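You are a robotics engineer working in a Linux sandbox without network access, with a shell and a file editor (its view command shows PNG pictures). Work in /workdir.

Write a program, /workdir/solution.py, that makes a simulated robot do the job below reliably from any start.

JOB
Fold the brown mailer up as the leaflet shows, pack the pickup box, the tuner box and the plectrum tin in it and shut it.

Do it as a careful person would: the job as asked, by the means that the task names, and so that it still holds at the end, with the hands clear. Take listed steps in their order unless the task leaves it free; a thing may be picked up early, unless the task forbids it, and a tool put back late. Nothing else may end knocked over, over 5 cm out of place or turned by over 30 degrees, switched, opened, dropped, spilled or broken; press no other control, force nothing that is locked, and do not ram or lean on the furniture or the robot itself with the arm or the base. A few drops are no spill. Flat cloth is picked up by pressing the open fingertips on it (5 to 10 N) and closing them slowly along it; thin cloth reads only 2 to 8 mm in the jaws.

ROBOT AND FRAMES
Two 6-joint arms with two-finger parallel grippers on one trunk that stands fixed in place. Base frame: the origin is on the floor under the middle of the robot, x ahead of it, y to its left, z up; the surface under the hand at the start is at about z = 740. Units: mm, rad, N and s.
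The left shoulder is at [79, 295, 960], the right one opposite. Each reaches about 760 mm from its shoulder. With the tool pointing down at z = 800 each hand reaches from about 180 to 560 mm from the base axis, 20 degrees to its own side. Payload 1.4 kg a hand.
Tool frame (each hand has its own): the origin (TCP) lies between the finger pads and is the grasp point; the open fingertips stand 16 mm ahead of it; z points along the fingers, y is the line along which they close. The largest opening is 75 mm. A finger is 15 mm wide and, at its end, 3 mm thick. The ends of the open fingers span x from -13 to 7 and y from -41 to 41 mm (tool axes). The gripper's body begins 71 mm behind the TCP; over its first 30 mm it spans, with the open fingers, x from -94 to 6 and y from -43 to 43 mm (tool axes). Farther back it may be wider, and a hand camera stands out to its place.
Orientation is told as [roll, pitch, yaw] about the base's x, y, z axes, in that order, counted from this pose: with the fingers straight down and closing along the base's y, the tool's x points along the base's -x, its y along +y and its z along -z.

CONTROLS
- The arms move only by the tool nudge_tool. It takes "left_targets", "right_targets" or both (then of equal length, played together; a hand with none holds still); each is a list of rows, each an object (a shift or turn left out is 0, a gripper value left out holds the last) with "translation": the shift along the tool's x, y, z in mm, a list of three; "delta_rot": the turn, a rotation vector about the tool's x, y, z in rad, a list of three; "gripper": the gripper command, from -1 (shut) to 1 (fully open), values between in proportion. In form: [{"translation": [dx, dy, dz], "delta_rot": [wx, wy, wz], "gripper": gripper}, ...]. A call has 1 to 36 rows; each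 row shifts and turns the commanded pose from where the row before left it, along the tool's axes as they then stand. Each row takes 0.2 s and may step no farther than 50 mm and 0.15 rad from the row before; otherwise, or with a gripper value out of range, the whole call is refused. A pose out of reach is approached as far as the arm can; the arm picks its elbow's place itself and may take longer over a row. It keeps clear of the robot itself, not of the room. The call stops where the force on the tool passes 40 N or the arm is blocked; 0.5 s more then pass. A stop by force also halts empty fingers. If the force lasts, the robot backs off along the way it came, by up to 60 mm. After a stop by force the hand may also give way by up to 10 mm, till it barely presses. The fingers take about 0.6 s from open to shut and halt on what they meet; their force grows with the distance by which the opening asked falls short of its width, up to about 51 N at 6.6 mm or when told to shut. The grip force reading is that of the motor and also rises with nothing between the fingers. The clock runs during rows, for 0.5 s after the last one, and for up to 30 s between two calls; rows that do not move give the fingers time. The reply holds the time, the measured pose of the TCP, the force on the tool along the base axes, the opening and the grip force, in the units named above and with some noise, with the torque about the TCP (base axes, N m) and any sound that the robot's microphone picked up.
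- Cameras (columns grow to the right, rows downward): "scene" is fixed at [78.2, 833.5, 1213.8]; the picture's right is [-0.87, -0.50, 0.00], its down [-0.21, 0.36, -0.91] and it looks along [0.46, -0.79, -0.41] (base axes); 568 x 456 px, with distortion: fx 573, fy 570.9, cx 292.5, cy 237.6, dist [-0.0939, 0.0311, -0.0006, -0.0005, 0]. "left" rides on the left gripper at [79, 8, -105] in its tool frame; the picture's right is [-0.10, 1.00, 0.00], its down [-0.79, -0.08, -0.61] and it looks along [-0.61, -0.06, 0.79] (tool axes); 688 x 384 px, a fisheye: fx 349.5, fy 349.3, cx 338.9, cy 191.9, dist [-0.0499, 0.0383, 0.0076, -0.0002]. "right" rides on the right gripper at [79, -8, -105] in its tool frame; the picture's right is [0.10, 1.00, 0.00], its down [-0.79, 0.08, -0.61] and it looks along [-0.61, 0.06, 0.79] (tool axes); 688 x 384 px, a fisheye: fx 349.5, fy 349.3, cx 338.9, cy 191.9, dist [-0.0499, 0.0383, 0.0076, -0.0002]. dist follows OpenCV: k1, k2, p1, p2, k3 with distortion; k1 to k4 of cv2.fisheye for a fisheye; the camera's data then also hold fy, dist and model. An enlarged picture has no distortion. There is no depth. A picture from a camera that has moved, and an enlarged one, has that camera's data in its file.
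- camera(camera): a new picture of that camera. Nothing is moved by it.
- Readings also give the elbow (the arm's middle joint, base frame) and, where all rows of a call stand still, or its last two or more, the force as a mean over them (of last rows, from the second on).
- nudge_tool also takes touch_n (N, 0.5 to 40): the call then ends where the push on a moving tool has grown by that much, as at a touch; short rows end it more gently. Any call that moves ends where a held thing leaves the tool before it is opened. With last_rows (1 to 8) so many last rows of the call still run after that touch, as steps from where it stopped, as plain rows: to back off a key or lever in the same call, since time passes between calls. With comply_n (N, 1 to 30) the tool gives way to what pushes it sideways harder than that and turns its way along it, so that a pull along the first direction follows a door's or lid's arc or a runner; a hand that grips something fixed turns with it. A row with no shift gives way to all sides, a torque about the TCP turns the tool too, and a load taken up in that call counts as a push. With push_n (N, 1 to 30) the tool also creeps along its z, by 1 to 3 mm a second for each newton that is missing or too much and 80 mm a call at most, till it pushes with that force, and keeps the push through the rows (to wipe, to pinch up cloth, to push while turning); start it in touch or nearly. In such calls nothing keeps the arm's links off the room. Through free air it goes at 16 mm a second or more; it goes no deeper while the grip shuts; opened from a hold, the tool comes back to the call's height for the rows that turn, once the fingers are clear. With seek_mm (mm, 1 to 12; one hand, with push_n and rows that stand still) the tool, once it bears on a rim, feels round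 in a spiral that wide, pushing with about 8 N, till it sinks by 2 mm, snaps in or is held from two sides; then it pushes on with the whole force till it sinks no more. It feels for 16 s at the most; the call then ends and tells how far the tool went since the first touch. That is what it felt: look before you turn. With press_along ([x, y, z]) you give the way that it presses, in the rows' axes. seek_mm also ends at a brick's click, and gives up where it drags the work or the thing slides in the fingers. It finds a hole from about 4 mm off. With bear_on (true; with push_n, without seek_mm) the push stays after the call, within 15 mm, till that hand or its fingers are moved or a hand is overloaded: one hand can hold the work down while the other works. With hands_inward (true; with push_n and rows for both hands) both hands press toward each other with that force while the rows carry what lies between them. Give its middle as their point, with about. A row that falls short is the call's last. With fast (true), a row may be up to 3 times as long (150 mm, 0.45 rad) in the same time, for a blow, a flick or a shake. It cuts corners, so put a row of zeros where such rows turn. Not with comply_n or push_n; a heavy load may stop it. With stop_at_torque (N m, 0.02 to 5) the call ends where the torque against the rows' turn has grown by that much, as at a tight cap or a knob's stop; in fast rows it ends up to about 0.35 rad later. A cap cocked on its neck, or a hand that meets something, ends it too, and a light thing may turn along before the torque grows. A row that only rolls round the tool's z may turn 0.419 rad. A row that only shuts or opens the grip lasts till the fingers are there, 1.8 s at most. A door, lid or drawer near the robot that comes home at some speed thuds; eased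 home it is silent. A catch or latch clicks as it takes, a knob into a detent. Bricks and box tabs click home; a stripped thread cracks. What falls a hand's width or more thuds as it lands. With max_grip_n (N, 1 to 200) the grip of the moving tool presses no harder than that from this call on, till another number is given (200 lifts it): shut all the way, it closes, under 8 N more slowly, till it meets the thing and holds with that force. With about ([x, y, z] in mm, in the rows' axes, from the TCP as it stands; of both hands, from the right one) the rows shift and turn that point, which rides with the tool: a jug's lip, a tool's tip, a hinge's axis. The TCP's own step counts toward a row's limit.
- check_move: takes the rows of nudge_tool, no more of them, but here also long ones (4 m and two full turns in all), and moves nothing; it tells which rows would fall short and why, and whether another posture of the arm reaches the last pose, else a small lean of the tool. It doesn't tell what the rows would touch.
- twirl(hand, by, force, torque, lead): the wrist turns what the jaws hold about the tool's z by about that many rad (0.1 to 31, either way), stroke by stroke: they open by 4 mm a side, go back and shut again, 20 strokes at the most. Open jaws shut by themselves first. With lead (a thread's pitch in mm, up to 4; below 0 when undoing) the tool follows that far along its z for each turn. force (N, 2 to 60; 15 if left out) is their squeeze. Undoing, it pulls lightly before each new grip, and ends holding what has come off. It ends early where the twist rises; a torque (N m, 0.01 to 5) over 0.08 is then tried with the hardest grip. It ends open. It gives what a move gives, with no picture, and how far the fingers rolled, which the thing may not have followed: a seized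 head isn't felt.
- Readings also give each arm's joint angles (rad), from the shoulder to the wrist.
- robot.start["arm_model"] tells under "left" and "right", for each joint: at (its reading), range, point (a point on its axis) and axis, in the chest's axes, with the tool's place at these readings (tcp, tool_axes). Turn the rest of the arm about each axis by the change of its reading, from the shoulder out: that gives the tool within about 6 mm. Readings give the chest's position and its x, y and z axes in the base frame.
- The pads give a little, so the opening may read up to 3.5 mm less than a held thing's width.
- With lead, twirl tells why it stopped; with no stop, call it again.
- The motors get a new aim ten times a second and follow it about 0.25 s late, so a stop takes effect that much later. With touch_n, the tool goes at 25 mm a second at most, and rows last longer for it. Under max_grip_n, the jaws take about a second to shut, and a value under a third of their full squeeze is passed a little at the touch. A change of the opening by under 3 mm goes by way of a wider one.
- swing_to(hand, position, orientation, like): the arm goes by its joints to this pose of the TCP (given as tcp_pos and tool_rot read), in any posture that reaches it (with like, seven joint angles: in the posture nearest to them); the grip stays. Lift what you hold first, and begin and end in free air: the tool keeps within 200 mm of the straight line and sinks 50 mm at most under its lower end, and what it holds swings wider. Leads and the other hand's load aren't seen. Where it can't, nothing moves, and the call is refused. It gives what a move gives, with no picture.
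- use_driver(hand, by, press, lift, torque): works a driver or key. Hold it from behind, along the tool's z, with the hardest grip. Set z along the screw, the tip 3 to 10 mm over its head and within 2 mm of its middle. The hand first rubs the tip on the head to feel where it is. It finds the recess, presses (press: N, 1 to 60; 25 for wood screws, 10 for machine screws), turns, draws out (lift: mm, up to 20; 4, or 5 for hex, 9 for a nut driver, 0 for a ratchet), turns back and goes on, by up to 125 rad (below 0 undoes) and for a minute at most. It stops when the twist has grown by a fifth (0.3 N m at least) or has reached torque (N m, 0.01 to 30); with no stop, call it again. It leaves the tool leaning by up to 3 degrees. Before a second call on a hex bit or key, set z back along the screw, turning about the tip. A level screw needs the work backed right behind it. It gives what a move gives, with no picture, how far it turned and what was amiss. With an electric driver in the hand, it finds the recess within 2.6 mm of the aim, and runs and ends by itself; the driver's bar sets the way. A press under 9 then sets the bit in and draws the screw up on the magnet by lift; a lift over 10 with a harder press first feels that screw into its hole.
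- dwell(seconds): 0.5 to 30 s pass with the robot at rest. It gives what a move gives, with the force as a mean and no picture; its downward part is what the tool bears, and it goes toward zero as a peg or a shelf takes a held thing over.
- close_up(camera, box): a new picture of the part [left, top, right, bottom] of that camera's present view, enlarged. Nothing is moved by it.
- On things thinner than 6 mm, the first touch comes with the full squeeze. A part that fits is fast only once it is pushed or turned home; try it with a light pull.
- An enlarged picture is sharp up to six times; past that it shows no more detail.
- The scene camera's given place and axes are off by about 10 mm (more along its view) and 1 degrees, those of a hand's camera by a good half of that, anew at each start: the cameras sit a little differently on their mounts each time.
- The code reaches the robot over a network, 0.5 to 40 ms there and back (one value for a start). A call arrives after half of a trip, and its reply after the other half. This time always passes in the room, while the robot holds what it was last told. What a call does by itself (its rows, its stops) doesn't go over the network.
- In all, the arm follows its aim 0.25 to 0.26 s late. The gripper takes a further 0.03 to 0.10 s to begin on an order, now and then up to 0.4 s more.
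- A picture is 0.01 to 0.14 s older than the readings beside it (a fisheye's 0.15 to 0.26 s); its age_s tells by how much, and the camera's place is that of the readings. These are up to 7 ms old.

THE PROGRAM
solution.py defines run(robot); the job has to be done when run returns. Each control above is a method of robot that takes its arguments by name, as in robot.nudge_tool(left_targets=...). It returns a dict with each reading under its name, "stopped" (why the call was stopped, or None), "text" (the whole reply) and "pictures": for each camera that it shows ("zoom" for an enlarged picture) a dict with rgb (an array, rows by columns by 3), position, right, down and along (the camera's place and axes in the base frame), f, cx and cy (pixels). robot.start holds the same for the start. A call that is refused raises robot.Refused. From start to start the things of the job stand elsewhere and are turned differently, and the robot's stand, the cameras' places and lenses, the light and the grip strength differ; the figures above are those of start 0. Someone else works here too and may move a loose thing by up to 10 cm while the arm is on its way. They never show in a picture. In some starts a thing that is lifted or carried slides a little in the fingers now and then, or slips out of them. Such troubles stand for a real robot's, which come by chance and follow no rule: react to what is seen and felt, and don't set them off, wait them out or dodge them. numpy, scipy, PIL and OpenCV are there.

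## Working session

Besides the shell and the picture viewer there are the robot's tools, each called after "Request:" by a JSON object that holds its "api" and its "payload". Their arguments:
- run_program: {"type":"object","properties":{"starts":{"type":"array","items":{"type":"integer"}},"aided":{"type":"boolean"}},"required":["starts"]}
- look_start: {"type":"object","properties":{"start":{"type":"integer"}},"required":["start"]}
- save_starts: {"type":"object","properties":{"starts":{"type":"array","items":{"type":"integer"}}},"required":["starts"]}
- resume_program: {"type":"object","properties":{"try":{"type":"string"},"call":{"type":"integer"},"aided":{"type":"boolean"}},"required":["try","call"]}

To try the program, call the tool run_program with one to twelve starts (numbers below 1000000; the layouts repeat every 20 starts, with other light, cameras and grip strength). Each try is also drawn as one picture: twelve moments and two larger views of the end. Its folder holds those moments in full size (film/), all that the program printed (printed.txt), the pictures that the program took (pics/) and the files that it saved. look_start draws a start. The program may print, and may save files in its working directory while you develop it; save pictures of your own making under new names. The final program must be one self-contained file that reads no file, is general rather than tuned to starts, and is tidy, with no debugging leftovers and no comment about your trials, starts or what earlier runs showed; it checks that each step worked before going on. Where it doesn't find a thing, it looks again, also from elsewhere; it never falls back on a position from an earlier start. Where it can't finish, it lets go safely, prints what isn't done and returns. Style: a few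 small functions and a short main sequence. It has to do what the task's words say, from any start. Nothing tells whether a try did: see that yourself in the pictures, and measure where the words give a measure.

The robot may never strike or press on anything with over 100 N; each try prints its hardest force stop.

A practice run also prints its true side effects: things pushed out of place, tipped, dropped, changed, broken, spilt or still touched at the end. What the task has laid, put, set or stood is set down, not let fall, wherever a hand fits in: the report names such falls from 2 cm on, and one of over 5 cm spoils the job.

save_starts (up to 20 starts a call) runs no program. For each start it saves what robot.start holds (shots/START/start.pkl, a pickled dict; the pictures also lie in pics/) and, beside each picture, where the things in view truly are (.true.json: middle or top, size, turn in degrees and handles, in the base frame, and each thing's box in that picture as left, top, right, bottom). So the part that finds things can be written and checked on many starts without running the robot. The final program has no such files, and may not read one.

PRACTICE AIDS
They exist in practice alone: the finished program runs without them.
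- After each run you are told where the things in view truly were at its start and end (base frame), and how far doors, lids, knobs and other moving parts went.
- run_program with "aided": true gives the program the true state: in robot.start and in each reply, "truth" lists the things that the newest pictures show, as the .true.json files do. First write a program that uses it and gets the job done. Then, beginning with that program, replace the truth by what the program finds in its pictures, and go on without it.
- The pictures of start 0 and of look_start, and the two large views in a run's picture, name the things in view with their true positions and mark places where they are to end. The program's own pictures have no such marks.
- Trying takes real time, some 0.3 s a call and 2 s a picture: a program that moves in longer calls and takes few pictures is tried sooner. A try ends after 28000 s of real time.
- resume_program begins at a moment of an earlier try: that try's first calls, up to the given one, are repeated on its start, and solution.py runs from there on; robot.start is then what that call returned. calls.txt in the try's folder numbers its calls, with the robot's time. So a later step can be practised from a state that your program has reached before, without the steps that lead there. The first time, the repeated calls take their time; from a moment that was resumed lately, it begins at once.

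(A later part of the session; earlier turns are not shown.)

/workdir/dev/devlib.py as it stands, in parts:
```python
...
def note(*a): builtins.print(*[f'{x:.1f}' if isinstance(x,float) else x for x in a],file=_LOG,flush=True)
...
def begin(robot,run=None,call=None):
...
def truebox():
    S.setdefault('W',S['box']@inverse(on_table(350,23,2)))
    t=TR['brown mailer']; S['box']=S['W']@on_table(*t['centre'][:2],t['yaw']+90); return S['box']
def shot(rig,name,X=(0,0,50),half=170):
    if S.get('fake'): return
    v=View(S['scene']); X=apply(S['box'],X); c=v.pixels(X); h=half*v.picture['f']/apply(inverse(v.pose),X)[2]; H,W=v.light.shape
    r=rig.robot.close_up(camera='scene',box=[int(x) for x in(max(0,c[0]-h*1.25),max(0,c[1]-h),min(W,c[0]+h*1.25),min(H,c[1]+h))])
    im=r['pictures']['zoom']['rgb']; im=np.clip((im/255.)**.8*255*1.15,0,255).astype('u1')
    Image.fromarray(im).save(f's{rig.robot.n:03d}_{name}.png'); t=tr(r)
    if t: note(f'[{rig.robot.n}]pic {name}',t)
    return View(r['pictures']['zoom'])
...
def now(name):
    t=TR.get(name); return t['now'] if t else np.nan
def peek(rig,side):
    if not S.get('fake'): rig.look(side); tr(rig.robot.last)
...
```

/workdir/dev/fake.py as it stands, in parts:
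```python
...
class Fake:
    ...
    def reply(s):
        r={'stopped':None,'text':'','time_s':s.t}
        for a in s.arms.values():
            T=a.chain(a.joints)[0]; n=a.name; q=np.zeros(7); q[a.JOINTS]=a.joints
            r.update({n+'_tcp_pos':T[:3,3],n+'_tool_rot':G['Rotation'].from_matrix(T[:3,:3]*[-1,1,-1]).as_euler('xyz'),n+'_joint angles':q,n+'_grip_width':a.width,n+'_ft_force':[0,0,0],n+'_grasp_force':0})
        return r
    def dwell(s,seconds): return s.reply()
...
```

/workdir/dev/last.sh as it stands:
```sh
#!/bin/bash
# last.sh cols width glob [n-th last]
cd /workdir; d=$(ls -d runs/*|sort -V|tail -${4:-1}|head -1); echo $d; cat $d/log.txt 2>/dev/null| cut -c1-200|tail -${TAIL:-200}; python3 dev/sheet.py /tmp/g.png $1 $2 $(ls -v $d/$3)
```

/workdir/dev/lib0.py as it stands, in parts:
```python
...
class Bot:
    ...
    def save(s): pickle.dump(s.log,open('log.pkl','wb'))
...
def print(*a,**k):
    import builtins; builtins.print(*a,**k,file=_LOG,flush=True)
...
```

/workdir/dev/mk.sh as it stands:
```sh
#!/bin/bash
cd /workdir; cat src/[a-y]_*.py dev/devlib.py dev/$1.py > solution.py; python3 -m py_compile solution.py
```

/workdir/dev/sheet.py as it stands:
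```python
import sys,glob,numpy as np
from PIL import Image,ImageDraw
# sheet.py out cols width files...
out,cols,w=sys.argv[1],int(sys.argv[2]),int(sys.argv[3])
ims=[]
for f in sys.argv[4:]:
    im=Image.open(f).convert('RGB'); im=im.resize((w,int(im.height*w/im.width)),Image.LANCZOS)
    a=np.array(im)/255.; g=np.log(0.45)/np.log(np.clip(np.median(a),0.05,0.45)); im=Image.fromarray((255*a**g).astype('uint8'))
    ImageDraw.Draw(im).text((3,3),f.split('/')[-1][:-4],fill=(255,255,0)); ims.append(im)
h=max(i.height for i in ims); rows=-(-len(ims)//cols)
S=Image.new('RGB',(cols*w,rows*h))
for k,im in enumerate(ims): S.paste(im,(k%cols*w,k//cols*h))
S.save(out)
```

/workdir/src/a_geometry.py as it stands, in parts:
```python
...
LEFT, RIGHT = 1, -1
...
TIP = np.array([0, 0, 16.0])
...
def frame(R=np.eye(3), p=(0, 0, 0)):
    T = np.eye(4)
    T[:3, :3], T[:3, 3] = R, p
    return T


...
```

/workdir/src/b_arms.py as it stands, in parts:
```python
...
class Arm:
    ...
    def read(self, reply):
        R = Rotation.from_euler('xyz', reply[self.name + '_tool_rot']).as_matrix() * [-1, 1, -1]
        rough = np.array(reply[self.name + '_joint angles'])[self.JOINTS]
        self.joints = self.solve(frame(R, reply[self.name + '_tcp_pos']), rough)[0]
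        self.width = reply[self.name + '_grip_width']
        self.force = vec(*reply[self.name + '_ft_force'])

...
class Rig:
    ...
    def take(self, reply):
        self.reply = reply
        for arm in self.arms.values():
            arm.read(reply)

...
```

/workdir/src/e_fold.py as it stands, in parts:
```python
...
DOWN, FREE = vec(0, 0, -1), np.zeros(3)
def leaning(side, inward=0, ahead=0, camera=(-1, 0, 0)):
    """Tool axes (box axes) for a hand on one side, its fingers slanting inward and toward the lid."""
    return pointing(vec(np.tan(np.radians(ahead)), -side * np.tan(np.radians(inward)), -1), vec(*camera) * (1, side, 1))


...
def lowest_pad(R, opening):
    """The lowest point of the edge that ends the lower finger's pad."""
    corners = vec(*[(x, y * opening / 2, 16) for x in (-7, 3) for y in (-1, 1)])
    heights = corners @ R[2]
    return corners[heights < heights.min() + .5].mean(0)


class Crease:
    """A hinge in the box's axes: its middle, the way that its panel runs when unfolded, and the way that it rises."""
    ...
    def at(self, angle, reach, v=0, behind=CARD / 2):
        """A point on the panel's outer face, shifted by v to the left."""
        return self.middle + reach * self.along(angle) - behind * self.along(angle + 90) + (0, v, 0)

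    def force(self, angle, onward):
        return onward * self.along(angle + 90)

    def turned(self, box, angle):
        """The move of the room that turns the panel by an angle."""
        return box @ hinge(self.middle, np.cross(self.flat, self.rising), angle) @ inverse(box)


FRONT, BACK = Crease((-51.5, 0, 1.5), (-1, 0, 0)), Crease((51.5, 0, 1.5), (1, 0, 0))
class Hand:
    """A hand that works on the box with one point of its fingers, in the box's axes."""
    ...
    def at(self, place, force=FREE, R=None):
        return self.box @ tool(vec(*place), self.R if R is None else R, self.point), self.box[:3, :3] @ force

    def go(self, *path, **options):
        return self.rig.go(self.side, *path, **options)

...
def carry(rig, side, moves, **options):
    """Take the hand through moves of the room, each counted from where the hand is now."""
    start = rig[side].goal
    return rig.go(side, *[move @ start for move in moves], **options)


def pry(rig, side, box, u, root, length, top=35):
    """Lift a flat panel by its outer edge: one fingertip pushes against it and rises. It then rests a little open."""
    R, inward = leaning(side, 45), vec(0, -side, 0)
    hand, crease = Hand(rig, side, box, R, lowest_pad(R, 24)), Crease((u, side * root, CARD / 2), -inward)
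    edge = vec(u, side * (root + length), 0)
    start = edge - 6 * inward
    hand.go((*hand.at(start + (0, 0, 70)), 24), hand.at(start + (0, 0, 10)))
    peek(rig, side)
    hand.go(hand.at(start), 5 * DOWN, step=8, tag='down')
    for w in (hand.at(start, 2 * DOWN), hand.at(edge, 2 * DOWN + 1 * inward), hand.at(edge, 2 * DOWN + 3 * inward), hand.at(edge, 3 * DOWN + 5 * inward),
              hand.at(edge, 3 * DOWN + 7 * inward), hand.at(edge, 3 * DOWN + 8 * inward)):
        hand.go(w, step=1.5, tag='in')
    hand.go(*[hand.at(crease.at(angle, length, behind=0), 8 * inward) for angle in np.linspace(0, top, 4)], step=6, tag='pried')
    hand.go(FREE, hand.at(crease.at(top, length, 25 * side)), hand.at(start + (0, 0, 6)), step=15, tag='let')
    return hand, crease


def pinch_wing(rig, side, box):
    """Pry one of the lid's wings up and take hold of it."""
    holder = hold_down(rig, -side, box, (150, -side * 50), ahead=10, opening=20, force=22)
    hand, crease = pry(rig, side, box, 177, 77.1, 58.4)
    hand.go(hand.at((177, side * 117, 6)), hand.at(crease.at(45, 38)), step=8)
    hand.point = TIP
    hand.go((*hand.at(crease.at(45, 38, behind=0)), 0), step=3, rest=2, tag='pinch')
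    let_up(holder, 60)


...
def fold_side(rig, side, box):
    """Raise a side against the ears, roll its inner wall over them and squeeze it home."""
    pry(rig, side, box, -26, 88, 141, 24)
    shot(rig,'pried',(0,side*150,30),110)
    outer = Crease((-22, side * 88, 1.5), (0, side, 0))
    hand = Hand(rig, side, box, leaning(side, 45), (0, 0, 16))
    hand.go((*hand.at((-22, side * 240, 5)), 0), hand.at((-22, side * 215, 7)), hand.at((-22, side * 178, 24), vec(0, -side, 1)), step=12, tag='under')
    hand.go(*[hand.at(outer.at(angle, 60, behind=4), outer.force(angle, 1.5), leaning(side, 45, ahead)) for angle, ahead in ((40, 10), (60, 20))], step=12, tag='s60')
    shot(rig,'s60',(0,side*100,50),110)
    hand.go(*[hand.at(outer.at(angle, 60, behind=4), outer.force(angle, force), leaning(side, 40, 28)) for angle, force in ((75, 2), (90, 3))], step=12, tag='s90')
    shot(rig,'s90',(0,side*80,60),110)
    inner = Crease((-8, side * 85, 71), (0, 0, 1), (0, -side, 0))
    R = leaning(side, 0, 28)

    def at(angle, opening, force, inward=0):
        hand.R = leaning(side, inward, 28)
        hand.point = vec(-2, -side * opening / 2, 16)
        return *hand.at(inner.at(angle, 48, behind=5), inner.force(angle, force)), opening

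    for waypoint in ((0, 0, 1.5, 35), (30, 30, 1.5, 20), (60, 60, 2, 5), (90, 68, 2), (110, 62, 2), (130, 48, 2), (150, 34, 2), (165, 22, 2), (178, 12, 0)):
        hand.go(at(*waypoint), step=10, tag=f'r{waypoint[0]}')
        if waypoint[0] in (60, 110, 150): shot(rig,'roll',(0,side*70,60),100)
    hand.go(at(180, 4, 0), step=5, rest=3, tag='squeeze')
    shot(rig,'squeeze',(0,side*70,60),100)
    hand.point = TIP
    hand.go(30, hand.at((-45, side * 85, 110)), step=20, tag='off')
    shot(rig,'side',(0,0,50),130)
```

Request:
{"api": "resume_program", "payload": {"try": "041_start4", "call": 125, "aided": true}}

```text
start 4: the program ran to its end; ended at 236 s after 33 calls; force stops 0; side effects: parts mailer is still touched; picture: runs/042_start4/film.png
truly, at the start (base frame, mm): brown mailer middle [350.0, 23.0, 741.0], turned -88.0 degrees; pickup box middle [485.0, 279.0, 749.0], turned 94.0 degrees; brown mailer inside top [354.0, 23.0, 743.0], turned -88.0 degrees; tuner box middle [460.0, -209.0, 748.0], turned -97.0 degrees; plectrum tin middle [578.0, -170.0, 748.0], turned 2.0 degrees; brown mailer right inner wall middle [355.0, -173.0, 741.0], turned to -0.0 degrees (shut 90.0, open 0.0); brown mailer right wall top middle [354.0, -137.0, 741.0], turned to -0.0 degrees (shut 90.0, open 0.0); brown mailer right outer wall middle [353.0, -99.0, 741.0], turned to -0.0 degrees (shut 90.0, open 0.0); red plug middle [383.0, -325.0, 747.0], turned -90.0 degrees; brown mailer right front ear middle [269.0, -87.0, 741.0], turned to -0.0 degrees (shut 90.0, open 0.0); brown mailer right back ear middle [437.0, -82.0, 741.0], turned to 0.0 degrees (shut 90.0, open 0.0); brown mailer left front ear middle [263.0, 128.0, 741.0], turned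 to -0.0 degrees (shut 90.0, open 0.0); red patch lead middle [284.0, -355.0, 743.0]; brown mailer front wall middle [265.0, 21.0, 741.0], turned to 0.0 degrees (shut 90.0, open 0.0); red plug middle [383.0, -385.0, 747.0], turned -90.0 degrees; brown mailer left outer wall middle [346.0, 146.0, 741.0], turned to -0.0 degrees (shut 90.0, open 0.0)
truly, at the end (base frame, mm): brown mailer middle [388.0, 46.0, 741.0], turned -88.0 degrees; pickup box middle [485.0, 279.0, 749.0], turned 94.0 degrees; brown mailer inside top [392.0, 47.0, 743.0], turned -88.0 degrees; tuner box middle [460.0, -209.0, 748.0], turned -98.0 degrees; plectrum tin middle [578.0, -170.0, 748.0], turned 2.0 degrees; brown mailer front wall middle [318.0, 44.0, 770.0], turned to 57.8 degrees (shut 90.0, open 0.0); brown mailer left front ear middle [315.0, 152.0, 769.0], turned to -1.3 degrees (shut 90.0, open 0.0); brown mailer right front ear middle [341.0, -46.0, 781.0], turned to 75.2 degrees (shut 90.0, open 0.0); brown mailer left outer wall middle [384.0, 169.0, 742.0], turned to 0.1 degrees (shut 90.0, open 0.0); brown mailer back wall middle [454.0, 49.0, 772.0], turned to 64.9 degrees (shut 90.0, open 0.0); brown mailer left back ear middle [450.0, 156.0, 771.0], turned to -0.8 degrees (shut 90.0, open 0.0); brown mailer left wall top middle [382.0, 206.0, 742.0], turned to -0.1 degrees (shut 90.0, open 0.0); brown mailer right back ear middle [437.0, -44.0, 780.0], turned to 71.4 degrees (shut 90.0, open 0.0); brown mailer right outer wall middle [392.0, -76.0, 742.0], turned to 0.0 degrees (shut 90.0, open 0.0); brown mailer right lid wing middle [482.0, -49.0, 853.0], turned to 28.2 degrees (shut 90.0, open 0.0); brown mailer right wall top middle [393.0, -113.0, 742.0], turned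 to 2.8 degrees (shut 90.0, open 0.0)
truly, parts that move: brown mailer right inner wall turns from 90 (shut) to 0 (open) degrees: -0 at the start, -1.9 to 14.5 on the way, -1.6 at the end; brown mailer right wall top turns from 90 (shut) to 0 (open) degrees: -0 at the start, -0.1 to 19.8 on the way, 2.8 at the end; brown mailer right outer wall turns from 90 (shut) to 0 (open) degrees: -0 at the start, -0 to 11.9 on the way, 0 at the end; brown mailer right front ear turns from 90 (shut) to 0 (open) degrees: -0 at the start, -1.3 to 149.3 on the way, 75.2 at the end; brown mailer right back ear turns from 90 (shut) to 0 (open) degrees: 0 at the start, -0.9 to 142.6 on the way, 71.4 at the end; brown mailer left front ear turns from 90 (shut) to 0 (open) degrees: -0 at the start, -1.3 to -0 on the way, -1.3 at the end; brown mailer front wall turns from 90 (shut) to 0 (open) degrees: 0 at the start, 0 to 81.7 on the way, 57.8 at the end; brown mailer left outer wall turns from 90 (shut) to 0 (open) degrees: -0 at the start, -0 to 0.1 on the way, 0.1 at the end
```

```bash
cd /workdir && dev/last.sh 3 420 's[0-9]*.png'
```

```text
runs/042_start4
resumed 124
[126] r:-22,-227,21 e6,-0,3 F-1,1,1 w24 bw=65
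[128]down r:-25,-228,9 e3,-1,1 F-0,-0,5 w24 
[129]in r:-25,-228,10 e3,-1,1 F0,0,3 w24 
[130]in r:-25,-224,10 e3,-3,2 F1,-3,2 w24 
[131]in r:-26,-219,10 e2,1,2 F1,-2,1 w24 
[132]in r:-26,-218,10 e2,2,2 F1,-3,2 w24 
[133]in r:-26,-218,11 e2,3,2 F0,-5,1 w24 
[134]in r:-27,-218,11 e2,3,2 F1,-5,1 w24 
[135]pried r:-27,-195,76 e2,12,8 F0,-4,-0 w24 bm@388,47,741,2,0 riw=14 rwt=20 row=12
[136]let r:-24,-225,18 e4,1,4 F-0,0,0 w24 riw=-2 rwt=2 row=0
[138]under r:-22,-175,27 e0,3,3 F2,-1,-2 w0 
[139]s60 r:-21,-117,56 e2,4,4 F1,0,-1 w0 
[141]s90 r:-24,-83,71 e-2,8,9 F-0,-1,0 w0 
[143]r0 r:-9,-84,121 e1,5,3 F1,-1,-2 w0 bm@388,46,741,2,0
[144]r30 r:-11,-74,111 e-1,5,2 F-0,1,-0 w30 
[145]r60 r:-13,-74,94 e-3,1,-2 F1,1,1 w60 
[147]r90 r:-14,-78,70 e-4,-7,-5 F1,1,0 w68 
[148]r110 r:-14,-79,58 e-4,-9,0 F-1,-0,3 w62 
[150]r130 r:-17,-84,38 e-6,-14,-5 F-1,-1,0 w47 
[151]r150 r:-15,-88,28 e-5,-14,-3 F-0,-0,-0 w33 
[153]r165 r:-14,-94,23 e-4,-14,-2 F-0,0,0 w22 
[154]r178 r:-10,-85,23 e0,-1,1 F0,0,0 w12 rfe=85 fw=58
[155]squeeze r:-10,-84,23 e-0,-2,1 F-0,0,1 w4 rfe=90
[157]off r:-46,-88,108 e-1,-3,-2 F2,0,-1 w30 rfe=75
```

View /tmp/g.png

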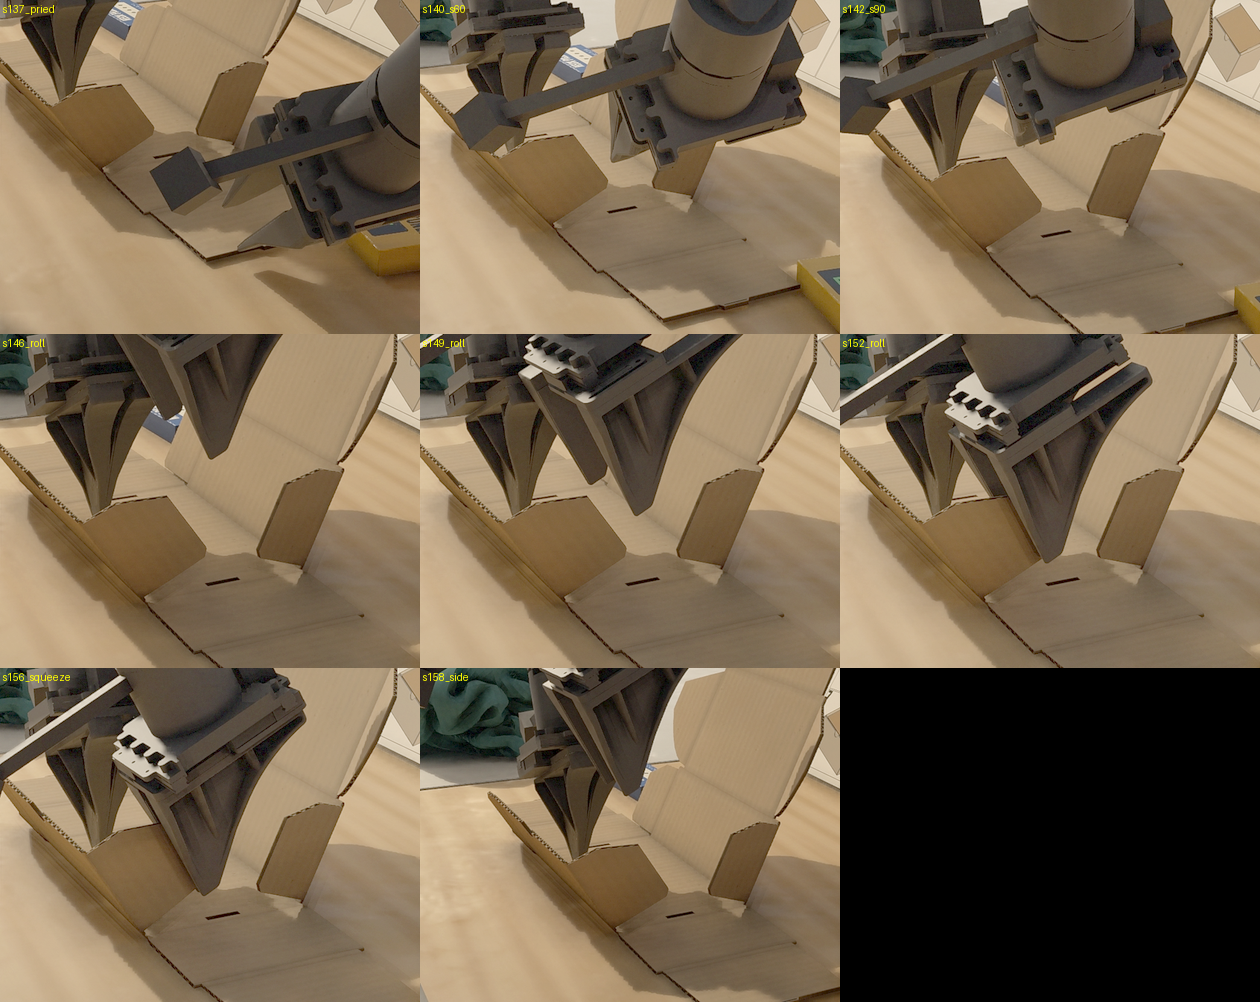

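```bash
cd /workdir && python3 - <<'E'
s=open('src/e_fold.py').read()
old=s[s.index("    for w in (hand.at(start, 2 * DOWN)"):s.index("def pinch_wing")]
new='''    hand.go(hand.at(start, 2 * DOWN), hand.at(edge, 2 * DOWN + 3 * inward), hand.at(edge, 3 * DOWN + 8 * inward), step=1.5, tag='in')
    for angle in np.linspace(0, top, 5):
        hand.go(hand.at(crease.at(angle, length, behind=0), np.interp(angle, (30, 60), (8, 4)) * inward), step=6, tag='pried')
    hand.go(FREE, hand.at(crease.at(top, length, 45 * side)), hand.at(start + (0, 0, 6)), step=15, tag='let')
    return hand, crease


'''
s=s.replace(old,new)
old=s[s.index("    pry(rig, side, box, -26, 88, 141, 24)"):s.index("    hand.go(*[hand.at(outer.at(angle, 60, behind=4), outer.force(angle, 1.5)")]
new='''    hand, _ = pry(rig, side, box, -26, 135, 94, 60)
    shot(rig,'pried',(0,side*150,30),110)
    outer = Crease((-26, side * 88, 1.5), (0, side, 0))
    hand.go(hand.at((-26, side * 200, 8)), hand.at(outer.at(30, 112)), step=8, tag='under')
    hand.point = TIP
    hand.go((*hand.at(outer.at(35, 112, behind=0)), 0), step=3, rest=2, tag='pinch')
    shot(rig,'pinch',(0,side*150,30),110)
    carry(rig, side, [outer.turned(box, angle) for angle in (15, 30, 45)], step=20, tag='carried')
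    shot(rig,'carried',(0,side*110,60),110)
    rig.go(side, 30, rig[side].goal @ frame(p=(0, 0, -45)), step=15, tag='released')
    hand = Hand(rig, side, box, leaning(side, 45), (0, 0, 16))
    hand.go((*hand.at(outer.at(45, 185)), 0), hand.at(outer.at(15, 160)), hand.at(outer.at(15, 100)), step=25, tag='under')
    shot(rig,'under',(0,side*150,30),110)
'''
s=s.replace(old,new)
open('src/e_fold.py','w').write(s)
E
dev/mk.sh e18 && python3 dev/fake.py 041_start4 124
```

```text
dry run done [152]off r:-45,-85,110 e-0,-0,
```

Request:
{"api": "resume_program", "payload": {"try": "041_start4", "call": 125, "aided": true}}

```text
start 4: the program ran to its end; ended at 248 s after 39 calls; force stops 0; side effects: none; picture: runs/043_start4/film.png
truly, at the start (base frame, mm): brown mailer middle [350.0, 23.0, 741.0], turned -88.0 degrees; pickup box middle [485.0, 279.0, 749.0], turned 94.0 degrees; brown mailer inside top [354.0, 23.0, 743.0], turned -88.0 degrees; tuner box middle [460.0, -209.0, 748.0], turned -97.0 degrees; plectrum tin middle [578.0, -170.0, 748.0], turned 2.0 degrees; brown mailer right inner wall middle [355.0, -173.0, 741.0], turned to -0.0 degrees (shut 90.0, open 0.0); brown mailer right wall top middle [354.0, -137.0, 741.0], turned to -0.0 degrees (shut 90.0, open 0.0); brown mailer right outer wall middle [353.0, -99.0, 741.0], turned to -0.0 degrees (shut 90.0, open 0.0); red plug middle [383.0, -325.0, 747.0], turned -90.0 degrees; brown mailer right front ear middle [269.0, -87.0, 741.0], turned to -0.0 degrees (shut 90.0, open 0.0); brown mailer right back ear middle [437.0, -82.0, 741.0], turned to 0.0 degrees (shut 90.0, open 0.0); brown mailer left front ear middle [263.0, 128.0, 741.0], turned to -0.0 degrees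 (shut 90.0, open 0.0); red patch lead middle [284.0, -355.0, 743.0]; brown mailer front wall middle [265.0, 21.0, 741.0], turned to 0.0 degrees (shut 90.0, open 0.0); red plug middle [383.0, -385.0, 747.0], turned -90.0 degrees; brown mailer left outer wall middle [346.0, 146.0, 741.0], turned to -0.0 degrees (shut 90.0, open 0.0)
truly, at the end (base frame, mm): brown mailer middle [376.0, 41.0, 741.0], turned -91.0 degrees; pickup box middle [485.0, 279.0, 749.0], turned 94.0 degrees; brown mailer inside top [380.0, 41.0, 743.0], turned -91.0 degrees; tuner box middle [460.0, -209.0, 748.0], turned -98.0 degrees; plectrum tin middle [578.0, -170.0, 748.0], turned 2.0 degrees; brown mailer right inner wall middle [375.0, -62.0, 816.0], turned to 60.6 degrees (shut 90.0, open 0.0); brown mailer front wall middle [307.0, 42.0, 770.0], turned to 58.6 degrees (shut 90.0, open 0.0); brown mailer left front ear middle [309.0, 149.0, 769.0], turned to -1.2 degrees (shut 90.0, open 0.0); brown mailer right front ear middle [326.0, -49.0, 781.0], turned to 75.2 degrees (shut 90.0, open 0.0); brown mailer right wall top middle [375.0, -91.0, 797.0], turned to 40.7 degrees (shut 90.0, open 0.0); brown mailer left outer wall middle [378.0, 163.0, 742.0], turned to 0.5 degrees (shut 90.0, open 0.0); brown mailer back wall middle [444.0, 40.0, 772.0], turned to 62.5 degrees (shut 90.0, open 0.0); brown mailer right outer wall middle [375.0, -69.0, 768.0], turned to 50.1 degrees (shut 90.0, open 0.0); brown mailer left back ear middle [445.0, 148.0, 770.0], turned to -0.8 degrees (shut 90.0, open 0.0); brown mailer right back ear middle [423.0, -52.0, 780.0], turned to 71.5 degrees (shut 90.0, open 0.0); brown mailer left wall top middle [379.0, 201.0, 742.0], turned to 0.0 degrees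 (shut 90.0, open 0.0)
truly, parts that move: brown mailer right inner wall turns from 90 (shut) to 0 (open) degrees: -0 at the start, -0 to 111.1 on the way, 60.6 at the end; brown mailer right wall top turns from 90 (shut) to 0 (open) degrees: -0 at the start, -0.1 to 77.8 on the way, 40.7 at the end; brown mailer right outer wall turns from 90 (shut) to 0 (open) degrees: -0 at the start, -0 to 92.5 on the way, 50.1 at the end; brown mailer right front ear turns from 90 (shut) to 0 (open) degrees: -0 at the start, -0 to 93.9 on the way, 75.2 at the end; brown mailer right back ear turns from 90 (shut) to 0 (open) degrees: 0 at the start, 0 to 94.9 on the way, 71.5 at the end; brown mailer left front ear turns from 90 (shut) to 0 (open) degrees: -0 at the start, -1.3 to -0 on the way, -1.2 at the end; brown mailer front wall turns from 90 (shut) to 0 (open) degrees: 0 at the start, 0 to 58.6 on the way, 58.6 at the end; brown mailer left outer wall turns from 90 (shut) to 0 (open) degrees: -0 at the start, -0 to 0.5 on the way, 0.5 at the end
```

```bash
cd /workdir && dev/last.sh 4 360 's[0-9]*.png'
```

```text
runs/043_start4
resumed 124
[126] r:-24,-226,21 e4,1,3 F-1,0,1 w24 bw=65
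[128]down r:-25,-228,9 e3,-1,0 F-0,-0,6 w24 
[129]in r:-26,-218,11 e2,3,2 F1,-6,3 w24 
[130]pried r:-26,-217,12 e2,3,2 F0,-7,0 w24 
[131]pried r:-26,-212,38 e2,5,3 F2,-5,-1 w24 bm@388,47,741,2,0 riw=10 rwt=10
[132]pried r:-26,-196,65 e2,11,8 F0,-3,0 w24 riw=16 rwt=28 row=3
[133]pried r:-26,-183,85 e2,9,7 F-0,-2,1 w24 rwt=34 row=10
[134]pried r:-28,-164,99 e-0,8,7 F-0,-0,-0 w24 riw=1 rwt=12 row=0
[135]let r:-27,-228,19 e1,-1,5 F-1,0,-0 w24 
[137]under r:-25,-187,58 e3,-9,-6 F-0,-1,-1 w24 riw=10 rwt=29 row=7
[138]pinch r:-25,-189,60 e1,-9,-6 F-2,-2,1 w2 riw=7 rwt=26 row=16
[140]carried r:-24,-118,115 e2,-10,3 F-6,-3,0 w2 rwt=24 row=62
[142]released r:-24,-111,155 e1,-3,-2 F-0,0,-1 w30 riw=3 rwt=14
[143]under r:-24,-187,25 e2,-2,-1 F1,0,-1 w0 row=25
[145]s60 r:-24,-122,52 e2,-0,0 F2,0,-2 w0 row=59
[147]s90 r:-26,-89,64 e0,2,3 F-0,-1,-1 w0 rfe=92 row=91 rbe=92 bw=63
[149]r0 r:-12,-87,119 e-2,2,0 F0,-1,-1 w0 riw=5 rwt=19 rfe=84 row=82 rbe=85
[150]r30 r:-9,-75,113 e1,4,4 F-1,-2,0 w30 riw=8 rwt=26 rfe=89 row=89 rbe=89
[151]r60 r:-8,-70,102 e1,5,6 F1,-2,3 w60 riw=15 rwt=40 row=92 rfe=94 rbe=95
[153]r90 r:-10,-73,74 e-0,-2,-1 F-1,-2,3 w68 rwt=72 riw=20 row=88 rfe=90 rbe=89
[154]r110 r:-9,-74,67 e1,-4,9 F-0,-1,7 w62 rwt=78 riw=25 fw=57 row=86 rfe=88
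[156]r130 r:-8,-74,50 e1,-5,7 F-3,-4,5 w48 riw=50
[157]r150 r:-6,-78,36 e4,-4,5 F-0,2,2 w34 riw=77 rwt=74
[159]r165 r:-5,-82,32 e4,-3,7 F-1,1,4 w22 riw=93 row=89 rwt=72
[160]r178 r:-6,-84,31 e0,0,0 F-1,-1,0 w13 bm@388,47,742,2,0 riw=107 rwt=68 rfe=90
   STOP stopped in row 2 (right hand): the held thing left the tool; the commanded pose is now the measured one ['stopped in row 2 (right hand): the held thing left the tool; the commanded pose is now
[161]squeeze r:-6,-81,30 e4,0,8 F-1,-1,5 w8 bm@389,50,742,2,0 riw=111
[163]off r:-44,-87,106 e1,-2,-4 F1,0,-2 w30 bm@376,41,741,-1,0 riw=61 fw=59 rfe=75 rwt=41 row=50 rbe=72
```

View /tmp/g.png

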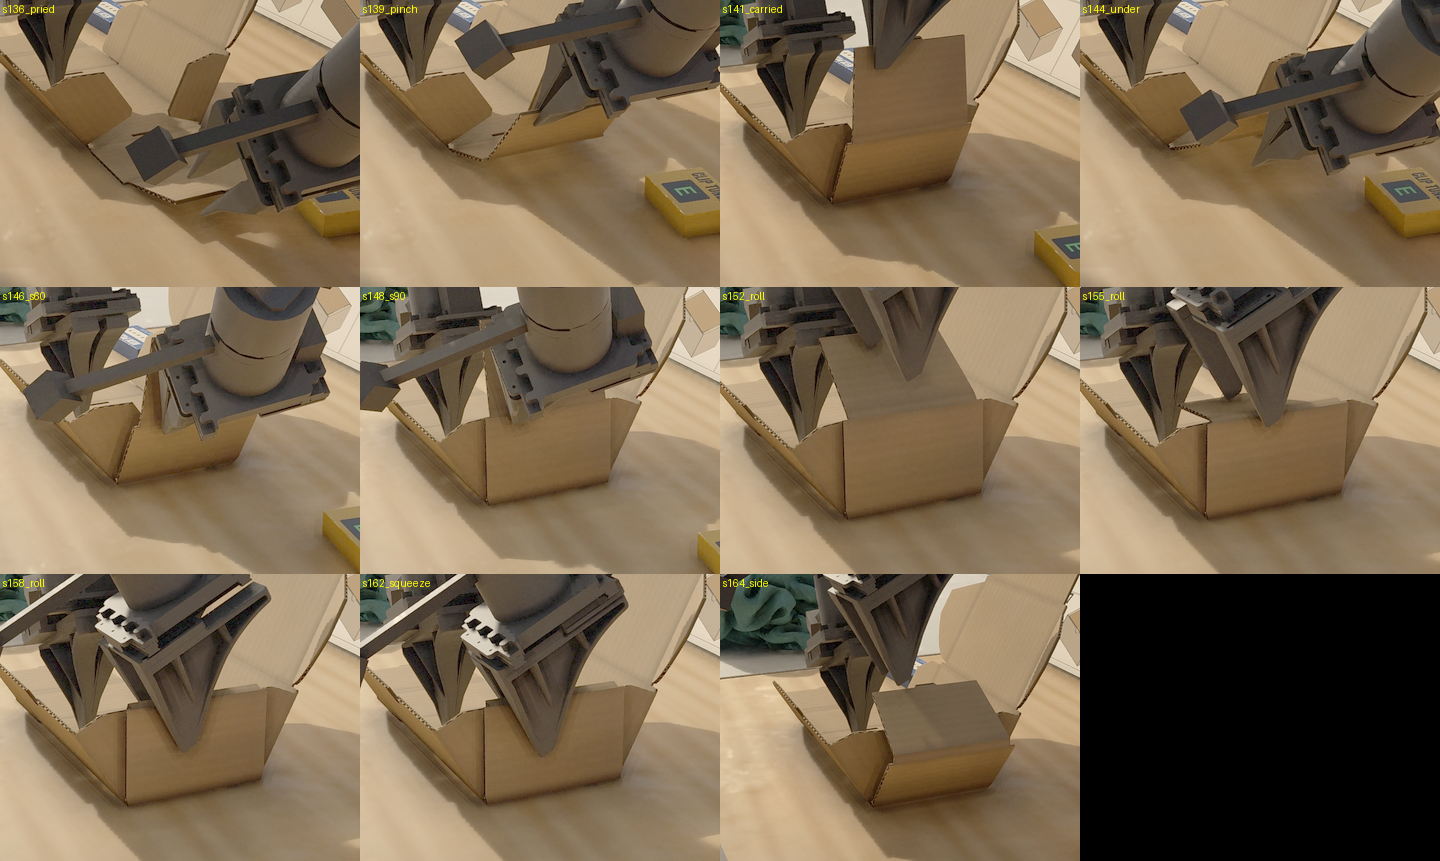

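```bash
cd /workdir && cat > dev/e19.py <<'E'
def run(robot):
    rig=begin(robot,'043_start4',160); B=truebox(); s=RIGHT
    h=Hand(rig,s,B,leaning(s,0,28))
    for o in (9,6,3):
        h.go(o,tag=f'sq{o}'); note(rig.reply['right_grasp_force']); peek(rig,s)
    shot(rig,'sq',(0,s*80,50),70)
    for f in (4,8,14,20):
        h.go(f*DOWN,step=4,tag=f'down{f}')
    shot(rig,'down',(0,s*80,50),70)
    hand(rig,LEFT,'lh')
    h.go(FREE,tag='free')
    h.go(30,tag='open')
    shot(rig,'open',(0,s*80,50),70)
    h.go(h.at((-45, s * 85, 110)), step=20, tag='off')
    shot(rig,'side',(0,0,50),130)
E
dev/mk.sh e19
```

```text
(no output)
```

Request:
{"api": "resume_program", "payload": {"try": "043_start4", "call": 160, "aided": true}}

```text
start 4: the program ran to its end; ended at 257 s after 18 calls; force stops 0; side effects: none; picture: runs/044_start4/film.png
truly, at the start (base frame, mm): brown mailer middle [350.0, 23.0, 741.0], turned -88.0 degrees; pickup box middle [485.0, 279.0, 749.0], turned 94.0 degrees; brown mailer inside top [354.0, 23.0, 743.0], turned -88.0 degrees; tuner box middle [460.0, -209.0, 748.0], turned -97.0 degrees; plectrum tin middle [578.0, -170.0, 748.0], turned 2.0 degrees; brown mailer right inner wall middle [355.0, -173.0, 741.0], turned to -0.0 degrees (shut 90.0, open 0.0); brown mailer right wall top middle [354.0, -137.0, 741.0], turned to -0.0 degrees (shut 90.0, open 0.0); brown mailer right outer wall middle [353.0, -99.0, 741.0], turned to -0.0 degrees (shut 90.0, open 0.0); red plug middle [383.0, -325.0, 747.0], turned -90.0 degrees; brown mailer right front ear middle [269.0, -87.0, 741.0], turned to -0.0 degrees (shut 90.0, open 0.0); brown mailer right back ear middle [437.0, -82.0, 741.0], turned to 0.0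 degrees (shut 90.0, open 0.0); brown mailer left front ear middle [263.0, 128.0, 741.0], turned to -0.0 degrees (shut 90.0, open 0.0); red patch lead middle [284.0, -355.0, 743.0]; brown mailer front wall middle [265.0, 21.0, 741.0], turned to 0.0 degrees (shut 90.0, open 0.0); red plug middle [383.0, -385.0, 747.0], turned -90.0 degrees; brown mailer left outer wall middle [346.0, 146.0, 741.0], turned to -0.0 degrees (shut 90.0, open 0.0)
truly, at the end (base frame, mm): brown mailer middle [381.0, 42.0, 741.0], turned -92.0 degrees; pickup box middle [485.0, 279.0, 749.0], turned 94.0 degrees; brown mailer inside top [385.0, 42.0, 743.0], turned -92.0 degrees; tuner box middle [460.0, -209.0, 748.0], turned -98.0 degrees; plectrum tin middle [578.0, -170.0, 748.0], turned 2.0 degrees; brown mailer front wall middle [312.0, 44.0, 770.0], turned to 59.0 degrees (shut 90.0, open 0.0); brown mailer right inner wall middle [378.0, -59.0, 813.0], turned to 67.5 degrees (shut 90.0, open 0.0); brown mailer left front ear middle [316.0, 151.0, 769.0], turned to -1.2 degrees (shut 90.0, open 0.0); brown mailer right front ear middle [329.0, -48.0, 781.0], turned to 75.2 degrees (shut 90.0, open 0.0); brown mailer right wall top middle [377.0, -90.0, 797.0], turned to 39.8 degrees (shut 90.0, open 0.0); brown mailer left outer wall middle [385.0, 164.0, 742.0], turned to 0.5 degrees (shut 90.0, open 0.0); brown mailer back wall middle [449.0, 40.0, 772.0], turned to 62.5 degrees (shut 90.0, open 0.0); brown mailer right outer wall middle [378.0, -68.0, 768.0], turned to 50.4 degrees (shut 90.0, open 0.0); brown mailer left back ear middle [451.0, 147.0, 770.0], turned to -0.8 degrees (shut 90.0, open 0.0); brown mailer right back ear middle [426.0, -52.0, 780.0], turned to 71.5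 degrees (shut 90.0, open 0.0); brown mailer left wall top middle [386.0, 201.0, 742.0], turned to 0.0 degrees (shut 90.0, open 0.0)
truly, parts that move: brown mailer right inner wall turns from 90 (shut) to 0 (open) degrees: -0 at the start, -0 to 113.7 on the way, 67.5 at the end; brown mailer right wall top turns from 90 (shut) to 0 (open) degrees: -0 at the start, -0.1 to 77.5 on the way, 39.8 at the end; brown mailer right outer wall turns from 90 (shut) to 0 (open) degrees: -0 at the start, -0 to 92 on the way, 50.4 at the end; brown mailer right front ear turns from 90 (shut) to 0 (open) degrees: -0 at the start, -0 to 93.1 on the way, 75.2 at the end; brown mailer right back ear turns from 90 (shut) to 0 (open) degrees: 0 at the start, 0 to 93.9 on the way, 71.5 at the end; brown mailer left front ear turns from 90 (shut) to 0 (open) degrees: -0 at the start, -1.3 to -0 on the way, -1.2 at the end; brown mailer front wall turns from 90 (shut) to 0 (open) degrees: 0 at the start, 0 to 59 on the way, 59 at the end; brown mailer left outer wall turns from 90 (shut) to 0 (open) degrees: -0 at the start, -0 to 0.5 on the way, 0.5 at the end
```

```bash
cd /workdir && dev/last.sh 3 460 's[0-9]*.png'
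```

```text
runs/044_start4
resumed 160
[161]sq9 r:-6,-84,32 e0,0,0 F1,1,-0 w12 bm@389,47,741,2,0 riw=109 rwt=66
   STOP stopped in row 1 (right hand): the held thing left the tool; the commanded pose is now the measured one ['stopped in row 1 (right hand): the held thing left the tool; the commanded pose is now
2.4
[163]sq6 r:-6,-84,31 e0,-0,-0 F0,-0,0 w8 bm@390,48,742,2,0 riw=113
32.1
[165]sq3 r:-6,-84,31 e0,-0,-0 F-1,0,1 w8 bm@390,49,742,2,0 fw=58
31.8
[168]down4 r:-6,-84,31 e0,-1,-1 F1,2,4 w8 bm@390,48,742,2,0
[169]down8 r:-7,-84,30 e-1,-1,-2 F1,1,8 w8 
[170]down14 r:-9,-84,29 e-3,-0,-3 F2,1,13 w8 
[171]down20 r:-12,-85,27 e-5,-1,-5 F2,1,19 w8 
[174]free r:-6,-83,31 e0,0,-0 F1,0,1 w8 
[175]open r:-6,-83,32 e1,1,0 F0,-1,0 w30 bm@389,41,741,3,0 riw=96 rwt=59
[177]off r:-45,-85,107 e0,-0,-3 F3,1,-0 w30 bm@381,42,741,-2,0 riw=68 rfe=75 rwt=40 row=50 rbe=72
```

View /tmp/g.png

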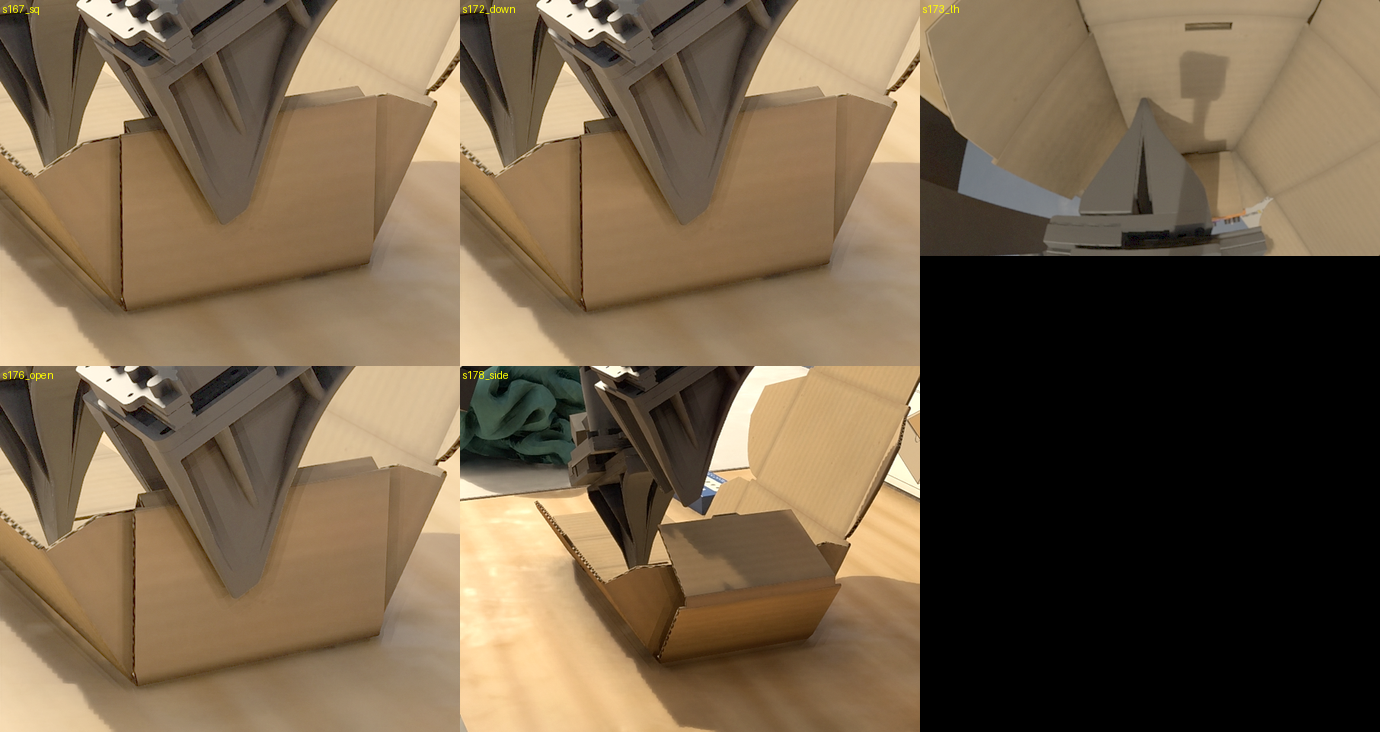

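```bash
cd /workdir && ls runs/044_start4 runs/044_start4/pics | head -50; python3 - <<'E'
from PIL import Image
im=Image.open('runs/044_start4/s173_lh.png').crop((330,0,530,110)).resize((1200,660),Image.LANCZOS)
im2=Image.open('runs/044_start4/s172_down.png'); print(im2.size)
W,H=im2.size
im2=im2.crop((int(W*.15),int(H*.15),int(W*1),int(H*.6))); im2=im2.resize((1200,int(1200*im2.size[1]/im2.size[0])),Image.LANCZOS)
o=Image.new('RGB',(1200,660+im2.size[1])); o.paste(im,(0,0)); o.paste(im2,(0,660)); o.save('/tmp/g.png')
E
```

```text
runs/044_start4:
calls.txt
film
film.png
hist.pkl
log.txt
pics
printed.txt
s167_sq.png
s172_down.png
s173_lh.png
s176_open.png
s178_side.png
solution.py

runs/044_start4/pics:
202_right.json
202_right.png
204_right.json
204_right.png
206_right.json
206_right.png
207_zoom.json
207_zoom.png
212_zoom.json
212_zoom.png
213_left.json
213_left.png
216_zoom.json
216_zoom.png
219_zoom.json
219_zoom.png
(568, 453)
```

View /tmp/g.png

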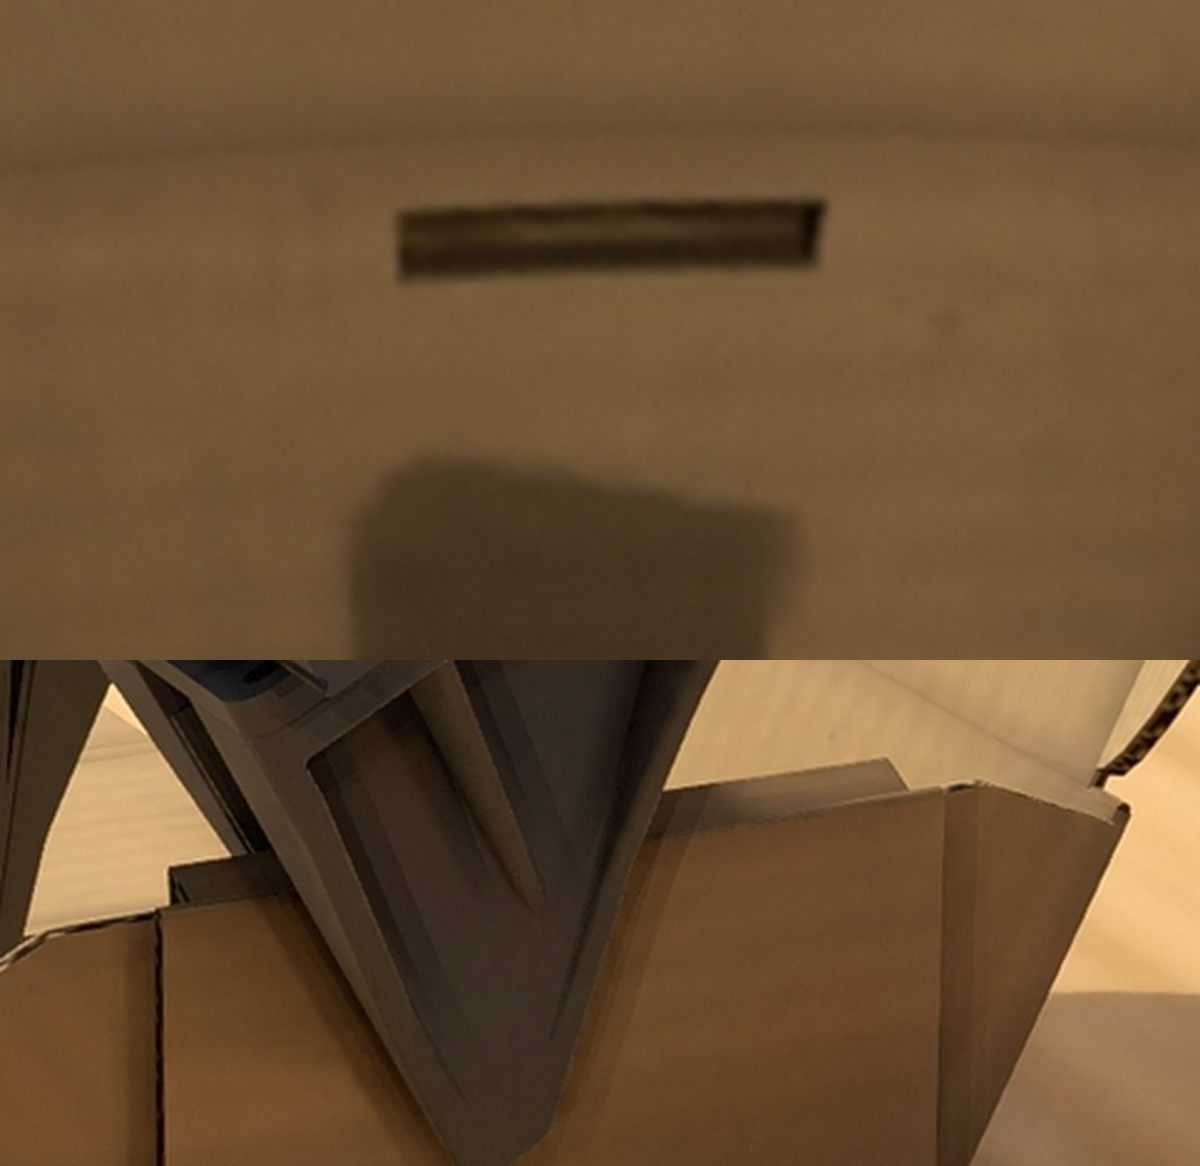

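```bash
cd /workdir && cat > dev/e20.py <<'E'
def run(robot):
    rig=begin(robot,'039_start4',101); box=truebox(); side=RIGHT
    R = leaning(side, 30, 20, (0, 1, 0))
    hand = Hand(rig, side, box, R)
    def at(angle, reach, opening, v, force=FREE):
        hand.point = lowest_pad(R, opening)
        return *hand.at(FRONT.at(angle, reach, side * v), force), opening
    for hold,f in ((0,10),(0,10),(0,10),(30,10),(30,10),(30,10)):
        hand.go(at(60,110,30,66),at(60,60,30,66),at(85,56,24,66),*[at(angle, 53, 24, 66, FRONT.force(angle, force)) for angle, force in ((100, 2.5), (120, 3), (145, f))],step=15,tag='over')
        if hold: rig.take(rig.robot.dwell(seconds=hold))
        hand.go(at(135, 55, 24, 66), at(110, 58, 24, 66), at(85, 60, 30, 66), at(62, 62, 30, 66), at(62, 110, 30, 66), step=20, tag=f'off{hold}')
        peek(rig,LEFT); note('rest',now('front wall'))
    rig.take(rig.robot.dwell(seconds=30)); peek(rig,LEFT); note('later',now('front wall'))
E
dev/mk.sh e20; python3 dev/fake.py 039_start4 101
```

```text
dry run done later 71.1
```

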